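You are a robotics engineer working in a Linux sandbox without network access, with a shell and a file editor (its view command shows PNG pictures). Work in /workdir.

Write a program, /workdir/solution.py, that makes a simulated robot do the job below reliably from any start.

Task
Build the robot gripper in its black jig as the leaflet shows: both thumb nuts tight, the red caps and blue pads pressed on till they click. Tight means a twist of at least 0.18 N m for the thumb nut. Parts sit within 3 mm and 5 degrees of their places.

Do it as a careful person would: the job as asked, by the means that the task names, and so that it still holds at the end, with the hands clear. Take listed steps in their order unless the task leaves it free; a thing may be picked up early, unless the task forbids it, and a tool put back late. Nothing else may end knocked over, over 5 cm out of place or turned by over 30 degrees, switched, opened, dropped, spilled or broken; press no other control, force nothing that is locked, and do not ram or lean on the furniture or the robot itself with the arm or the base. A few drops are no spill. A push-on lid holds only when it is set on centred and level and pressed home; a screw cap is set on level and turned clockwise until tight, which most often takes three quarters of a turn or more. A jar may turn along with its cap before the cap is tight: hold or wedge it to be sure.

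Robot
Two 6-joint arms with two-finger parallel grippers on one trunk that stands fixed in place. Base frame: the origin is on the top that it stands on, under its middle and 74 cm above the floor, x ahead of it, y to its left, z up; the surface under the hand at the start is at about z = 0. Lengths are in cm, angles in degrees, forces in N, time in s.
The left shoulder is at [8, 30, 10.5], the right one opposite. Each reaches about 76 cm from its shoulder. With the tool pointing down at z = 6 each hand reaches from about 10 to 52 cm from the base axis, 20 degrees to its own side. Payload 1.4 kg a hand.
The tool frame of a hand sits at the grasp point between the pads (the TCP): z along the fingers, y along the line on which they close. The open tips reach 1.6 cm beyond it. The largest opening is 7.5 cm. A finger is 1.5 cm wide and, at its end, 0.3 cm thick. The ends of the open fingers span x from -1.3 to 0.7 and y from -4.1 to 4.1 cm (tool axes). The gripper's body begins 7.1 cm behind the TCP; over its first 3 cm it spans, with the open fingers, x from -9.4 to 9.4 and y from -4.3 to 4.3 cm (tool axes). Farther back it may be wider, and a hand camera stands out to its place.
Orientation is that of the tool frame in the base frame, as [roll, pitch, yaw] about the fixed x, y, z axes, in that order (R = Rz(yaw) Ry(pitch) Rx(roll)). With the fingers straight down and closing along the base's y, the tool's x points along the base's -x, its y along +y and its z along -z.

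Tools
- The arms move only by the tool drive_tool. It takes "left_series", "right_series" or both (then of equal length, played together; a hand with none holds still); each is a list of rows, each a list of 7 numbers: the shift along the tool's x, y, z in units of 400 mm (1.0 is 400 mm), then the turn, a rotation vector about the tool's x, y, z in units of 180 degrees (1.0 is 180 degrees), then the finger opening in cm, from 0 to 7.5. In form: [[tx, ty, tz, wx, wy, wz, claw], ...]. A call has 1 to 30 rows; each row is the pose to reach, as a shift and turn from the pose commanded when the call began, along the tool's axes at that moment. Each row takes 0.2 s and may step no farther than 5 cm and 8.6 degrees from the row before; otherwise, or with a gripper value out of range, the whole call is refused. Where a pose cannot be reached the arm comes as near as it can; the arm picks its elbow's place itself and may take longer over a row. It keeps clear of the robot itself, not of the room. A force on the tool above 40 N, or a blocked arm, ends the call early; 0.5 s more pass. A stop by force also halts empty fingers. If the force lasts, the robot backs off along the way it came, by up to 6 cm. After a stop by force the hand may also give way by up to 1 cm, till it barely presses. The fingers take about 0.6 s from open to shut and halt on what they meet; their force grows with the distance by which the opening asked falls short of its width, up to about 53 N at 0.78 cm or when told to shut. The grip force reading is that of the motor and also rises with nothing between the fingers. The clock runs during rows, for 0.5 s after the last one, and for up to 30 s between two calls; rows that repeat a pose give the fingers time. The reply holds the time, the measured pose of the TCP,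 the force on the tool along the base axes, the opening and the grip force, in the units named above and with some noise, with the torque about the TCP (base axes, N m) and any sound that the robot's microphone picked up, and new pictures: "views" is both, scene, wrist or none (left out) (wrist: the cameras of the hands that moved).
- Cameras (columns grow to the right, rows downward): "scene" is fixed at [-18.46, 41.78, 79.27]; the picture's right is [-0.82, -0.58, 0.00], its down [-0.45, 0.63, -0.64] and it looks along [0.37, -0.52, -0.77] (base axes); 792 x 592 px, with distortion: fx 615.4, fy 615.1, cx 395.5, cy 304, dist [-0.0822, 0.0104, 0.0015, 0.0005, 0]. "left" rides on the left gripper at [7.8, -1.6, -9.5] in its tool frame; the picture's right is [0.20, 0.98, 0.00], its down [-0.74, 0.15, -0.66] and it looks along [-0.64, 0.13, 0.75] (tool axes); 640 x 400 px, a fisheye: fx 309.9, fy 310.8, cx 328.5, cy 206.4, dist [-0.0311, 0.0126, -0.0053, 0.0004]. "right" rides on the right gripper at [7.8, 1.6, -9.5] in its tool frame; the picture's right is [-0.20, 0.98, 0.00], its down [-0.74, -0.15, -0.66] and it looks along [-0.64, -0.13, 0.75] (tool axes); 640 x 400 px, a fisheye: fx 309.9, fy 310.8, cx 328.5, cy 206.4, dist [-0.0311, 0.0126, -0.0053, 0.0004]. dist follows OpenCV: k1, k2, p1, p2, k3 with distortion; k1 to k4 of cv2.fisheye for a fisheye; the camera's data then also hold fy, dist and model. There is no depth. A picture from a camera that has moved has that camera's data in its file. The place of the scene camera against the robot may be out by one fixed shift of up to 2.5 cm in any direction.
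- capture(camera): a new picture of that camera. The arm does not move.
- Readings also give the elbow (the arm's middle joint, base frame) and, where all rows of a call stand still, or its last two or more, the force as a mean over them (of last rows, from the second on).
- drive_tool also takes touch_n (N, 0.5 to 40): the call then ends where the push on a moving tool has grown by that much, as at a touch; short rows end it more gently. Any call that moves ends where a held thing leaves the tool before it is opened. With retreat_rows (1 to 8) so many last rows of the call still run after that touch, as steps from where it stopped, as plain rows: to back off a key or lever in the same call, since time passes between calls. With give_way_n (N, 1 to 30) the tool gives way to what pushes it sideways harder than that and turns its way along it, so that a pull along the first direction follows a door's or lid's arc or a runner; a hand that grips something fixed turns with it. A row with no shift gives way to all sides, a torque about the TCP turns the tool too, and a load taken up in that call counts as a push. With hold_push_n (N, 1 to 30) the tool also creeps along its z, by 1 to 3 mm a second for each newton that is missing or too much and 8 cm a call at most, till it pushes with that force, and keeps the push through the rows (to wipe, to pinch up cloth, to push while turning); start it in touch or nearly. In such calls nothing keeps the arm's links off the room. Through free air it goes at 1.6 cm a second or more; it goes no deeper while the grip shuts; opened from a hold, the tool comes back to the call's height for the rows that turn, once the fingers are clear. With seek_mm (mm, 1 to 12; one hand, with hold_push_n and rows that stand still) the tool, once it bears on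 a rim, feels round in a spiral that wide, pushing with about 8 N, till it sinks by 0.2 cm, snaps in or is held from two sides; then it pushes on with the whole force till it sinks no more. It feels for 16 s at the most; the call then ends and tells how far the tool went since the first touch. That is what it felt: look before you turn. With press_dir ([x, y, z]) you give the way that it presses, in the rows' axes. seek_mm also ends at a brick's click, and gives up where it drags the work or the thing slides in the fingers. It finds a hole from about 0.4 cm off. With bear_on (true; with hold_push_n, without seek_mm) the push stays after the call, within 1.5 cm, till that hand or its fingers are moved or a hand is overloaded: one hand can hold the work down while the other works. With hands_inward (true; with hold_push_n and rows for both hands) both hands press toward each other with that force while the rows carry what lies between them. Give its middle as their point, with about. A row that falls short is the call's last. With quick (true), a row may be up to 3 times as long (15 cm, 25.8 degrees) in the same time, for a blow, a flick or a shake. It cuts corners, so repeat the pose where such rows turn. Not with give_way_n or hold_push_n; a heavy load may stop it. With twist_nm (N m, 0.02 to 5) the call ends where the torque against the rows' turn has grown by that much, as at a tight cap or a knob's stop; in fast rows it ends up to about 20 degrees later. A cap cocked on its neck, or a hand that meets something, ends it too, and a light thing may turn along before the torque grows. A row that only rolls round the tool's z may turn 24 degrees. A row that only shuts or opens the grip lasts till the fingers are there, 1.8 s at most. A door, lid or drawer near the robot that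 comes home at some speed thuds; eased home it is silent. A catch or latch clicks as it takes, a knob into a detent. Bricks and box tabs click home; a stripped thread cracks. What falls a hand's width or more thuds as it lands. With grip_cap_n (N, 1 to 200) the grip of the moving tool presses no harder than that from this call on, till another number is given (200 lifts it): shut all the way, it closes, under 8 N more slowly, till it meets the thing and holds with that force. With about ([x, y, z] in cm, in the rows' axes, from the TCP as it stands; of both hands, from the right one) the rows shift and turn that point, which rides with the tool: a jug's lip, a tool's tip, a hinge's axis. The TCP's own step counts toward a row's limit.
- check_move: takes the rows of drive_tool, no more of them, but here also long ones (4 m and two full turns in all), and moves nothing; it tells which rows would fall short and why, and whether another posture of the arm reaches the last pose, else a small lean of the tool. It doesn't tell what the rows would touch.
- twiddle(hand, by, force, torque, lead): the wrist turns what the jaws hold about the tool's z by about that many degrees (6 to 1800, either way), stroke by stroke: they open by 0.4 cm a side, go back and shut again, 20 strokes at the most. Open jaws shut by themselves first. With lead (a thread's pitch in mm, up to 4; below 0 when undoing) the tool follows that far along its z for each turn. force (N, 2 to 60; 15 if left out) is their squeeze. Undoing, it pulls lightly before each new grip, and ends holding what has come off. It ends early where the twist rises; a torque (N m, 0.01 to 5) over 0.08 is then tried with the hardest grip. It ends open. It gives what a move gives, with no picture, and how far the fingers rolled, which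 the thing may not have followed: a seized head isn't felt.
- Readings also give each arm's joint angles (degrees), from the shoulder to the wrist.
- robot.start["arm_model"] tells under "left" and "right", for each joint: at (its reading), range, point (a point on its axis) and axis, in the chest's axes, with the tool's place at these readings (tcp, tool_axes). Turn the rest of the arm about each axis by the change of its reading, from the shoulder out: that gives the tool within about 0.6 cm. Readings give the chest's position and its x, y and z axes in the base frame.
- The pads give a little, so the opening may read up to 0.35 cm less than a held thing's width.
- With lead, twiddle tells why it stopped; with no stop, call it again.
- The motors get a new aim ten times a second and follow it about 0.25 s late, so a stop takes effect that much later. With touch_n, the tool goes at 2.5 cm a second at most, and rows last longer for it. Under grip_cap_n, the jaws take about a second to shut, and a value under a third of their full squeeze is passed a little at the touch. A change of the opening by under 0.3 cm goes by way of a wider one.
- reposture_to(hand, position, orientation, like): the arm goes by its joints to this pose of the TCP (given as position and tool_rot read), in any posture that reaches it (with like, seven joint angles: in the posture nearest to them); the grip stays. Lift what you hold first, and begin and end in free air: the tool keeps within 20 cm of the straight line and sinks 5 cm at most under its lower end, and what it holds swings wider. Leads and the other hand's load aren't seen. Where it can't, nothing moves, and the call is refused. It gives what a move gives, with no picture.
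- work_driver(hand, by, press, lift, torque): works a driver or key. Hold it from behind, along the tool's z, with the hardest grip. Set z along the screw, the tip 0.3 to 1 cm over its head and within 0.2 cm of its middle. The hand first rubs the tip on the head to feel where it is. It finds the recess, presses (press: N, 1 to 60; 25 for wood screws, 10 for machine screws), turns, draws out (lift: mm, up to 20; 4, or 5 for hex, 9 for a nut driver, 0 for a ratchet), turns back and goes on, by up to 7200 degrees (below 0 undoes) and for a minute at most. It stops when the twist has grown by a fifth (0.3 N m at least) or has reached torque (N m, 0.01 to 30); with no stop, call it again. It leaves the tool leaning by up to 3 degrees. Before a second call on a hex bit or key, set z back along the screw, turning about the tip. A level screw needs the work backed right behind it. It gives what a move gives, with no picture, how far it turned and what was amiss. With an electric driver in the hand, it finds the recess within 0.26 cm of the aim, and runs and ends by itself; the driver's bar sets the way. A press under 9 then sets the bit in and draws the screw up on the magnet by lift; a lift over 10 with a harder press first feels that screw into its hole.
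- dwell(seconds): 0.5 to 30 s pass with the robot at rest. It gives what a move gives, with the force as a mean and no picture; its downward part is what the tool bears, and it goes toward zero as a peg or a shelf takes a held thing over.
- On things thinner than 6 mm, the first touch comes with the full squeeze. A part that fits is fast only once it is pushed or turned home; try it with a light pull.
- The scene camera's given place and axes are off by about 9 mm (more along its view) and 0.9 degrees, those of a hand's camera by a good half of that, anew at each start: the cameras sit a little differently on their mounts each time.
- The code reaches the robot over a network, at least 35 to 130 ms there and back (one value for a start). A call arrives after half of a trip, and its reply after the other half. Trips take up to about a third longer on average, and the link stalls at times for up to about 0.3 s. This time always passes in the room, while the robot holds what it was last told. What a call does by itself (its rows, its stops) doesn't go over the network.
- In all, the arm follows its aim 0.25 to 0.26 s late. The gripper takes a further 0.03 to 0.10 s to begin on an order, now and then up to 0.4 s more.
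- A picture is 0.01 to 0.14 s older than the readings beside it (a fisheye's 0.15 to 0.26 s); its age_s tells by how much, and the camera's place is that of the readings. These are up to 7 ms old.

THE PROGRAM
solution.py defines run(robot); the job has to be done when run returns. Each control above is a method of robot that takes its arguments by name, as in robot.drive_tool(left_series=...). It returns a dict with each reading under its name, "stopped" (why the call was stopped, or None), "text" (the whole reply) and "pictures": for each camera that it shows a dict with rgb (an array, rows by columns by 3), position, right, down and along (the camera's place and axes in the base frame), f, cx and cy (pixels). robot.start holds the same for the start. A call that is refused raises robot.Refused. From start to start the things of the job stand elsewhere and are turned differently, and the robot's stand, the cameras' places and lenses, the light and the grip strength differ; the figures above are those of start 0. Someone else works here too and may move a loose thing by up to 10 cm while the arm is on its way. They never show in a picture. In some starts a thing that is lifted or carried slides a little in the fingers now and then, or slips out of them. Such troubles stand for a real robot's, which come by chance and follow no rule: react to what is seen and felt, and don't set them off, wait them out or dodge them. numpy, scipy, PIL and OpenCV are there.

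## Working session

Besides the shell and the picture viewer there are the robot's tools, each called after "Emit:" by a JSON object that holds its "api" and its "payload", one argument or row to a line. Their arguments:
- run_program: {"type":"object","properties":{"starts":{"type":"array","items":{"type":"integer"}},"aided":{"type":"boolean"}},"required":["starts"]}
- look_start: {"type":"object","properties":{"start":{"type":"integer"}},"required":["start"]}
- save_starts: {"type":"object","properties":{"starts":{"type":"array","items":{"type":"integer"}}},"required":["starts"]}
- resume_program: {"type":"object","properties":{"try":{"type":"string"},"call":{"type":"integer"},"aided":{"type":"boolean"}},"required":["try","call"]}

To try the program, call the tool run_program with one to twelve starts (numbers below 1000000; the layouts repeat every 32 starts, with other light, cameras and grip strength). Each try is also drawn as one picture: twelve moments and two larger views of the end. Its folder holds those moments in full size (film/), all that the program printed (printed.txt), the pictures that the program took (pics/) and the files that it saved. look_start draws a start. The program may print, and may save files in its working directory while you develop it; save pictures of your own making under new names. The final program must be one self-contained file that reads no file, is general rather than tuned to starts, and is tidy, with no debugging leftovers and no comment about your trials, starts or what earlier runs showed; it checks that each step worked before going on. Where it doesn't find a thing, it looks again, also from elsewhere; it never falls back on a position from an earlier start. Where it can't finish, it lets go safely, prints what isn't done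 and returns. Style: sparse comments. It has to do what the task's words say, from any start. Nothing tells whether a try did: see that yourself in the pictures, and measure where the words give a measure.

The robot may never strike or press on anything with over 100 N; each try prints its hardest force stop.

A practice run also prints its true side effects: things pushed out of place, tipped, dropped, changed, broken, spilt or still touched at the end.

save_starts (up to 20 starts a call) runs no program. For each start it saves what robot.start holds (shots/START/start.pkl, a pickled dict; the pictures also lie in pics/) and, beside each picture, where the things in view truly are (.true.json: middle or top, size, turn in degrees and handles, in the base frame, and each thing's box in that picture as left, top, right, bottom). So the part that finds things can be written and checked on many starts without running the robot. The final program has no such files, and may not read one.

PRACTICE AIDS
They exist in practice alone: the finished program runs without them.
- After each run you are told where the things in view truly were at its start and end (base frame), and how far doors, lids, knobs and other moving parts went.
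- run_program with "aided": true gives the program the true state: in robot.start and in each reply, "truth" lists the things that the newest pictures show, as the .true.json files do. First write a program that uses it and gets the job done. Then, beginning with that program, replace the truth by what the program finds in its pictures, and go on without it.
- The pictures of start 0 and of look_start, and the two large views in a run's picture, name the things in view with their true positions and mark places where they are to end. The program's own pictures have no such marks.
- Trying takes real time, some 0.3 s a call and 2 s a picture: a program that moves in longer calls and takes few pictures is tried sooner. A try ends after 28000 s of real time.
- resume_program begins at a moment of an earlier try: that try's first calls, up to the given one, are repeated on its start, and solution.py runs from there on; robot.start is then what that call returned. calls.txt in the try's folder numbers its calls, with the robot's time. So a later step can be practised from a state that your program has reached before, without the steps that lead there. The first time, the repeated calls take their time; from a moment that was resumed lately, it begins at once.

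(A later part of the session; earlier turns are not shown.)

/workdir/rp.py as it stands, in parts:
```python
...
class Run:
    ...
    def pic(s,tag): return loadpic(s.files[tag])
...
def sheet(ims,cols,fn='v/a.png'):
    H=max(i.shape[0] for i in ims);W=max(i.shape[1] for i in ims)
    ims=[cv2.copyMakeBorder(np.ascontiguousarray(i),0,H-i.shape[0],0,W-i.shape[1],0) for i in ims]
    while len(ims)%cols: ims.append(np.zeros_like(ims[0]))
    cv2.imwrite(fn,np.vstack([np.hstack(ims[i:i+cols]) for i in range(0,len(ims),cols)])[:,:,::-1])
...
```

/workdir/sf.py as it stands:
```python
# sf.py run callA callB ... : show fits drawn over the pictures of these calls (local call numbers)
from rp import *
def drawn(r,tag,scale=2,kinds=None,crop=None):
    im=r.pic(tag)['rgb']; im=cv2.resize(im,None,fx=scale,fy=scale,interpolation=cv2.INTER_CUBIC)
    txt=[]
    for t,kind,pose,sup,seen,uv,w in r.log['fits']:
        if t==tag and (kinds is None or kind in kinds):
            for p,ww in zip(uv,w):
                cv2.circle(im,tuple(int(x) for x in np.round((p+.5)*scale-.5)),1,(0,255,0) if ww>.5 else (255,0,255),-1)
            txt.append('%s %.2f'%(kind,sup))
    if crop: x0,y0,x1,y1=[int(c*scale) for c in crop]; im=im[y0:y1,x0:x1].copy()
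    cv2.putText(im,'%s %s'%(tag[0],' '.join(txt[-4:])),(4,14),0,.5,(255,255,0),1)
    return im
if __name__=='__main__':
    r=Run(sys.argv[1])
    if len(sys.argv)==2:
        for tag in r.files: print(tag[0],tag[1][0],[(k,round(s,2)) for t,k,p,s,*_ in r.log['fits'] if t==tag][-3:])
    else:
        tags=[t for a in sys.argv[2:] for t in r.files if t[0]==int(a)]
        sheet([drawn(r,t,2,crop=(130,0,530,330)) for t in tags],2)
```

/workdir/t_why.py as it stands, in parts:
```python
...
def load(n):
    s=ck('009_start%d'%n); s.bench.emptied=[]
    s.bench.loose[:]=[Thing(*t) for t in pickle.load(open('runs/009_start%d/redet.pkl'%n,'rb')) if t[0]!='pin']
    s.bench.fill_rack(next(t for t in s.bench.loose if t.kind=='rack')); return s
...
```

```bash
cd /workdir && cat > calls.py <<'EOF'
# calls.py run a b [t]: list calls a..b
from rp import *
r=Run(sys.argv[1]); a,b=int(sys.argv[2]),int(sys.argv[3])
for n,name,kw,rep,t in r.log['calls'][a-1:b]:
    h='left' if 'left_series' in kw else 'right'
    rows=kw.get(h+'_series',[])
    if name!='drive_tool': print(n,name,kw); continue
    print(n,h[0],len(rows),{k:v for k,v in kw.items() if k not in ('left_series','right_series','views','press_dir')},kw['views'][0],'t%.1f'%rep['time'],np.array(rep[h+'_position']),'F',np.array(rep[h+'_contact_force']),'w',rep[h+'_grip_width'],'%.1fs'%t,rep['stopped'] or '')
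    if len(sys.argv)>4: print('     ',[l for l in rep['text'].splitlines() if not l.startswith(('left_','right_','chest','time'))])
EOF
python calls.py 016_start10 34 46; python calls.py 016_start0 231 233 t;  python calls.py 016_start0 261 262 t; ls runs/016_start10; python -c "
import json;d=json.load(open('shots/0/pics/000_scene.true.json'));print(d.keys());print(d['things'][0]);print(d['things'][5])"
```

```text
34 l 20 {} w t157.4 [26.67  2.64  6.01] F [-0.1 -0.7  0.8] w 6.29 5.1s 
35 l 2 {} n t160.8 [26.24  2.65  4.4 ] F [-0.3  0.4  0.1] w 6.29 2.2s 
36 l 1 {} n t161.9 [26.18  2.72  4.03] F [-1.1  0.6 -0.1] w 6.29 1.1s 
37 l 1 {} n t163.0 [26.21  2.53  4.29] F [-0.6  0.1 -0.2] w 6.29 1.1s 
38 l 1 {} n t164.0 [26.18  2.5   4.37] F [ 0.9  0.6 -0.3] w 6.29 1.0s 
39 l 2 {} n t165.3 [26.12  2.57  2.83] F [0.8 0.6 1.5] w 6.29 1.0s 
40 l 1 {} n t166.4 [26.1   2.57  2.17] F [0.  1.6 0.3] w 6.29 1.1s 
41 l 5 {'hold_push_n': 3} n t168.4 [26.11  2.53  1.8 ] F [ 0.7 -1.3  3.9] w 6.29 1.9s 
42 l 1 {} n t169.5 [26.12  2.58  1.85] F [ 1.  -1.1 -0.2] w 6.29 1.0s 
43 l 1 {} n t170.6 [26.04  2.54  2.16] F [-0.4  1.1 -1.1] w 6.29 1.0s 
44 l 1 {} n t171.6 [26.13  2.43  2.42] F [ 2.6 -1.8 -0.2] w 6.29 1.0s 
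45 l 1 {} n t172.7 [26.14  2.59  2.5 ] F [-3.3  3.2 -1.1] w 6.29 0.9s 
46 l 2 {} n t174.7 [26.15  2.61  2.51] F [ 0.4 -0.2  0.2] w 4.97 2.1s 
231 r 8 {'hold_push_n': 4} n t538.5 [ 27.98 -11.9    4.15] F [ 0.4 -0.9  1.8] w 1.52 3.0s 
      ["right joints allow a turn about the tool's z of: [60.0, -180.0]"]
232 r 1 {} n t539.4 [ 27.96 -11.93   4.2 ] F [-0.6 -1.  -0.3] w 1.52 1.3s 
      ["right joints allow a turn about the tool's z of: [60.0, -180.0]"]
233 r 2 {} n t540.8 [ 27.96 -11.93   4.19] F [ 0.5 -1.3  0.6] w 2.42 1.4s 
      ["right joints allow a turn about the tool's z of: [60.0, -180.0]"]
261 r 8 {'hold_push_n': 4} n t578.8 [26.33 -6.48  4.17] F [ 0.3 -0.4 -0.6] w 1.52 3.1s 
      ["right joints allow a turn about the tool's z of: [90.0, -150.0]"]
262 r 1 {} n t579.7 [26.34 -6.5   4.15] F [-0.6 -1.1 -0.3] w 1.52 1.5s 
      ["right joints allow a turn about the tool's z of: [90.0, -150.0]"]
calls.txt
ck_33.pkl
ck_72.pkl
dbg.txt
film
film.png
log.pkl
pics
printed.txt
solution.py
dict_keys(['time_s', 'things'])
{'name': 'gripper palm', 'centre': [9.4, 13.1, 2.1], 'size': [11.6, 5.8, 4.1], 'yaw': 44.0, 'tilt': 0, 'foot_top_z': [0.0, 4.1], 'box': [316, 411, 403, 460]}
{'name': 'pivot pin', 'centre': [32.9, -24.6, 2.1], 'size': [0.8, 0.8, 3.3], 'yaw': -89.0, 'tilt': 0, 'foot_top_z': [0.4, 3.7], 'box': [379, 203, 383, 214]}
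```

```bash
cd /workdir && python calls.py 016_start10 46 54; cat runs/016_start10/printed.txt | head -30; python sf.py 016_start10 | tail -8
```

```text
46 l 2 {} n t174.7 [26.15  2.61  2.51] F [ 0.4 -0.2  0.2] w 4.97 2.1s 
47 l 1 {} n t175.8 [26.1   2.73  2.71] F [-1.4  1.3 -3.1] w 4.97 1.5s 
48 l 4 {} n t177.6 [26.74  2.74  5.77] F [-3.2  3.2 -4.8] w 4.97 2.5s 
49 l 14 {} w t180.2 [31.28 20.06 12.99] F [-0.6  0.7 -1.2] w 0.0 3.8s stopped in row 9 (left hand): the held thing left the tool; the commanded pose is now the measured one
50 l 17 {} w t184.8 [26.9  21.6  16.59] F [ 0.9 -0.1  0.6] w 7.46 4.2s 
51 l 15 {} w t190.3 [22.95  4.74  6.06] F [-0.4 -0.8 -0.2] w 6.24 4.4s 
52 l 2 {} n t192.6 [23.4   4.52  4.49] F [-0.2  0.1  0.7] w 6.24 1.5s 
53 l 1 {} n t193.7 [23.54  4.73  4.29] F [-1.3 -0.6 -1.8] w 6.24 1.1s 
54 l 2 {} n t195.0 [23.65  4.52  2.43] F [ 0.  -0.5  0.9] w 6.24 1.1s 
~^^^^^^^^^^^^^^^^^^^^^^^^^^^^^^^^^^^^
  File "solution.py", line 722, in gap_to
    shape.distance(apply(inv(between), thing.shape.p)).min()]
    ~~~~~~~~~~~~~~~~~~~~~~~~~~~~~~~~~~~~~~~~~~~~~~~~~~~~~~^^
    return umr_minimum(a, axis, None, out, keepdims, initial, where)
ValueError: zero-size array to reduction operation minimum which has no identity
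 calls 74 cpu 65 real 869 sim 231.3
32 l [('pad', 0.84), ('pad', 0.84), ('pad', 0.84)]
33 l [('link', 0.81), ('link', 0.81), ('link', 0.81)]
34 l [('palm', 0.26), ('palm', 0.29), ('palm', 0.71)]
49 l []
50 l [('nut', 0.82), ('nut', 0.8), ('nut', 0.8)]
51 l [('palm', 0.3), ('palm', 0.32), ('palm', 0.64)]
63 l [('palm', 0.42), ('palm', 0.28), ('jig', 0.8)]
72 l [('jig', 0.71), ('palm', 0.67)]
```

View /workdir/runs/016_start10/film.png

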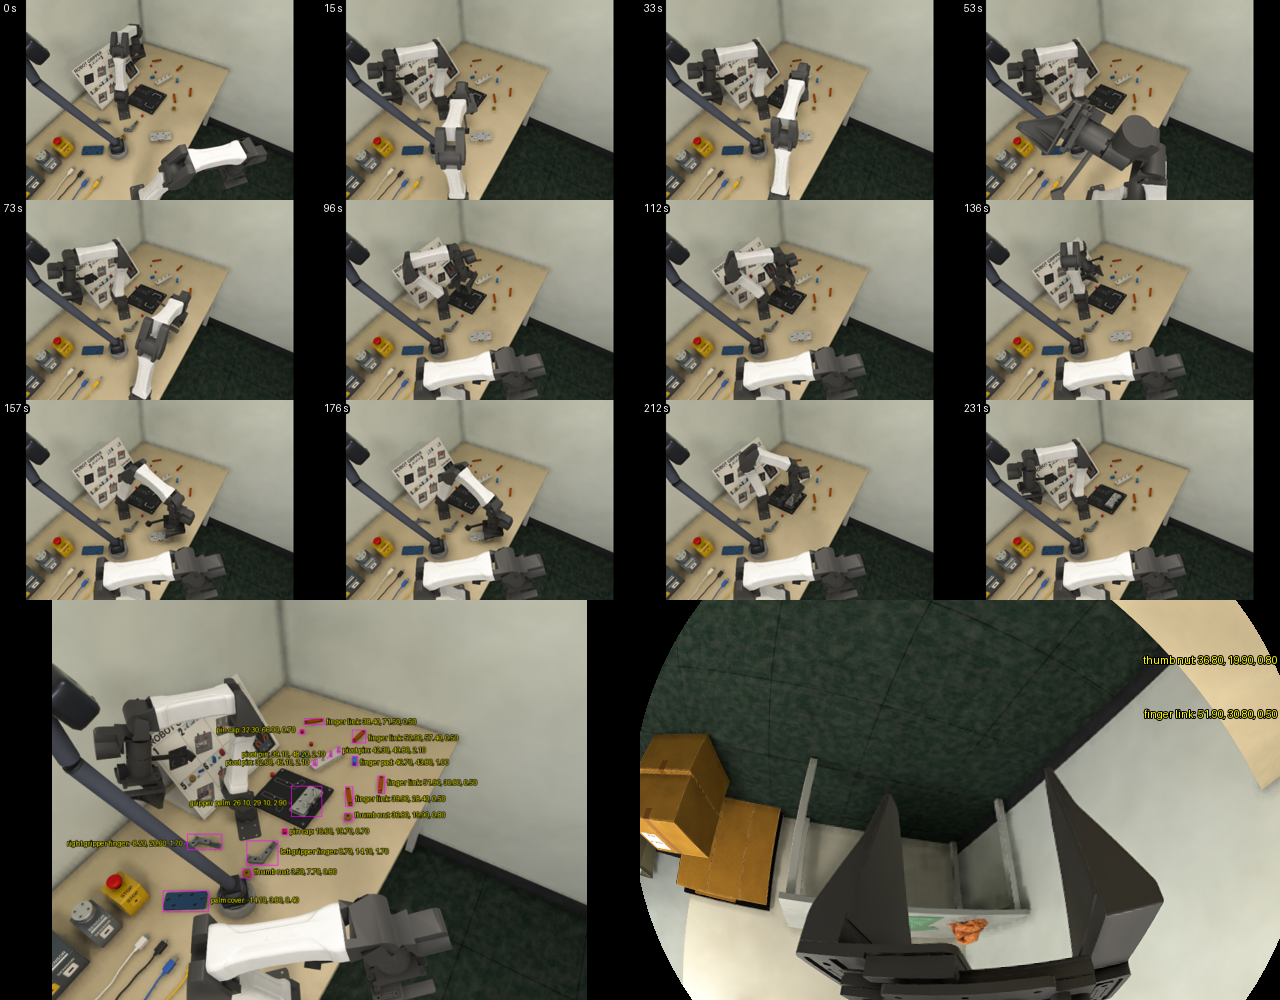

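```bash
cd /workdir && sed -n 8,8p runs/016_start0/dbg.txt; python calls.py 016_start0 180 209 t | grep -v "^      \[\"right joints allow a turn about the tool's z of: \[[-0-9., ]*\]\"\]" | cut -c1-330
```

```text
pin right p0 r0 s0 w0.8 [16.  5.] seen 0.57 0.75 pin 0.75 width 0.66 held 0.66 0.55 [-0.03 -0.01  0.16] jig 0.85 creep [-0.03 -0.03  0.15] 4/0 [-0.01 -0.03  0.3 ]  jig 0.84 check 0.69 25 [ 0.01 -0.04 -0.01  0.01  0.03  0.01] @173
180 r 3 {} n t420.4 [ 32.69 -21.03   5.68] F [-0.8 -0.1 -0.8] w 0.66 1.1s 
181 r 3 {} n t421.7 [ 32.89 -20.69   8.25] F [ 0.1 -0.5 -1. ] w 0.66 1.0s 
182 r 10 {} w t424.5 [22.75 -4.27  8.06] F [ 0.9 -0.2  0.7] w 0.66 2.8s 
183 r 1 {} n t425.7 [22.66 -4.43  6.82] F [3.2 2.5 1.2] w 0.66 1.2s 
184 r 1 {} n t426.7 [22.62 -4.43  6.68] F [-1.4 -1.7 -0.4] w 0.66 0.8s 
185 r 1 {} n t427.7 [22.62 -4.36  6.3 ] F [-2.2 -4.1 -1.5] w 0.66 0.9s 
186 r 1 {} n t428.6 [22.62 -4.34  6.29] F [-0.2  0.2  0.2] w 0.66 0.8s 
187 r 1 {} n t429.6 [22.57 -4.37  5.92] F [1.  0.7 1.7] w 0.66 1.0s 
188 r 1 {} n t430.6 [22.57 -4.4   6.63] F [ 0.1 -0.4 -2.4] w 0.66 1.0s 
189 r 1 {} n t431.6 [22.68 -4.25  6.84] F [-0.3  0.6  0. ] w 0.66 0.9s 
190 r 1 {} n t432.5 [22.68 -4.39  6.56] F [ 0.6  2.2 -0.2] w 0.66 0.8s 
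191 r 1 {} n t433.4 [22.67 -4.36  6.33] F [-3.3 -2.7 -2. ] w 0.66 0.8s 
192 r 1 {} n t434.4 [22.74 -4.33  6.17] F [0.6 0.  0.7] w 0.66 0.9s 
193 r 8 {'hold_push_n': 4} n t436.8 [22.73 -4.28  5.88] F [1.8 1.7 6.2] w 0.66 2.2s 
194 r 8 {'hold_push_n': 8, 'seek_mm': 3} n t454.0 [22.83 -4.32  5.84] F [ 0.4 -0.5 10.9] w 0.66 16.6s 
      ["right joints allow a turn about the tool's z of: [20.0, -220.0]", 'the right tool went since the first touch: [0.04, 0.01, -0.02]']
195 r 8 {'hold_push_n': 6} n t456.5 [22.83 -4.32  5.85] F [-0.4 -1.5  8.6] w 0.66 2.8s 
196 r 8 {'hold_push_n': 8, 'seek_mm': 4} n t473.5 [22.71 -4.26  5.82] F [ 1.1 -1.3 11.1] w 0.66 18.2s 
      ["right joints allow a turn about the tool's z of: [20.0, -220.0]", 'the right tool went since the first touch: [0.0, -0.02, -0.01]']
197 r 8 {'hold_push_n': 8} n t475.9 [22.71 -4.26  5.81] F [ 0.  -3.9 11.6] w 0.66 2.5s 
198 r 1 {} n t476.8 [22.72 -4.25  5.85] F [ 0.6 -3.1  6.3] w 0.66 1.1s 
199 r 2 {} n t478.0 [22.15 -4.59  6.32] F [-2.6 -2.8 -2.3] w 0.66 1.2s 
200 r 3 {} w t479.6 [22.68 -4.43  7.28] F [-0.8 -0.5 -0.4] w 0.66 2.4s 
201 r 1 {} n t480.8 [22.83 -4.48  7.17] F [-0.3  0.3  0.4] w 0.66 1.1s 
202 r 1 {} n t481.8 [22.79 -4.51  6.49] F [2.6 2.3 1.3] w 0.66 0.9s 
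203 r 1 {} n t482.8 [22.74 -4.43  6.42] F [3.  3.3 0.5] w 0.66 1.2s 
204 r 1 {} n t483.7 [22.67 -4.36  6.17] F [-0.1  0.8  0.4] w 0.66 0.8s 
205 r 1 {} n t484.7 [22.64 -4.32  6.1 ] F [ 0.7 -1.9  1.9] w 0.66 1.0s 
206 r 8 {'hold_push_n': 4} n t487.0 [22.68 -4.36  5.68] F [ 2.1 -0.1  4.8] w 0.66 2.4s 
207 r 8 {'hold_push_n': 8, 'seek_mm': 3} n t504.6 [22.85 -4.47  4.76] F [ 1.6  0.4 10.8] w 0.66 17.7s 
      ["right joints allow a turn about the tool's z of: [20.0, -220.0]", 'the right tool went since the first touch: [0.05, 0.0, -0.01]']
208 r 1 {} n t505.8 [22.84 -4.47  4.79] F [-1.2 -1.9  5.3] w 0.66 1.6s 
209 r 2 {} n t507.1 [22.88 -4.33  4.53] F [-2.4 -0.7  1.5] w 1.68 1.1s 
```

```bash
cd /workdir && python sf.py 016_start0 | grep -n "pin" | tr '\n' ';' | cut -c1-1500
```

```text
43:117 r [('rack', 0.28), ('rack', 0.78), ('pin', 0.72)];44:124 r [('pin', 0.51), ('pin', 0.53), ('jig', 0.85)];45:138 r [('jig', 0.85), ('pin', 0.73)];46:139 r [('rack', 0.3), ('rack', 0.76), ('pin', 0.76)];47:145 r [('pin', 0.51), ('pin', 0.46), ('jig', 0.85)];48:146 r [('pin', 0.58), ('pin', 0.6), ('jig', 0.85)];49:147 r [('pin', 0.64), ('pin', 0.45), ('jig', 0.85)];50:156 r [('jig', 0.85), ('pin', 0.67)];51:157 r [('rack', 0.28), ('rack', 0.75), ('pin', 0.75)];52:164 r [('pin', 0.58), ('pin', 0.56), ('jig', 0.85)];53:173 r [('jig', 0.84), ('pin', 0.69)];54:174 r [('rack', 0.23), ('rack', 0.75), ('pin', 0.77)];55:182 r [('pin', 0.5), ('pin', 0.54), ('jig', 0.85)];56:200 r [('pin', 0.59), ('pin', 0.48), ('jig', 0.84)];57:210 r [('jig', 0.85), ('pin', 0.66)];
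```

```bash
cd /workdir && cat > t_pin.py <<'EOF'
from sf import *
r=Run(sys.argv[1])
tags=[t for a in sys.argv[2:] for t in r.files if t[0]==int(a)]
ims=[]
for t in tags:
    x0=310 if t[1]=='right' else 220
    ims.append(cv2.resize(r.pic(t)['rgb'][90:270,x0-50:x0+90],None,fx=3,fy=3,interpolation=cv2.INTER_CUBIC))
sheet(ims,3)
EOF
python t_pin.py 016_start0 124 145 146 164 182 200
```

```text
(no output)
```

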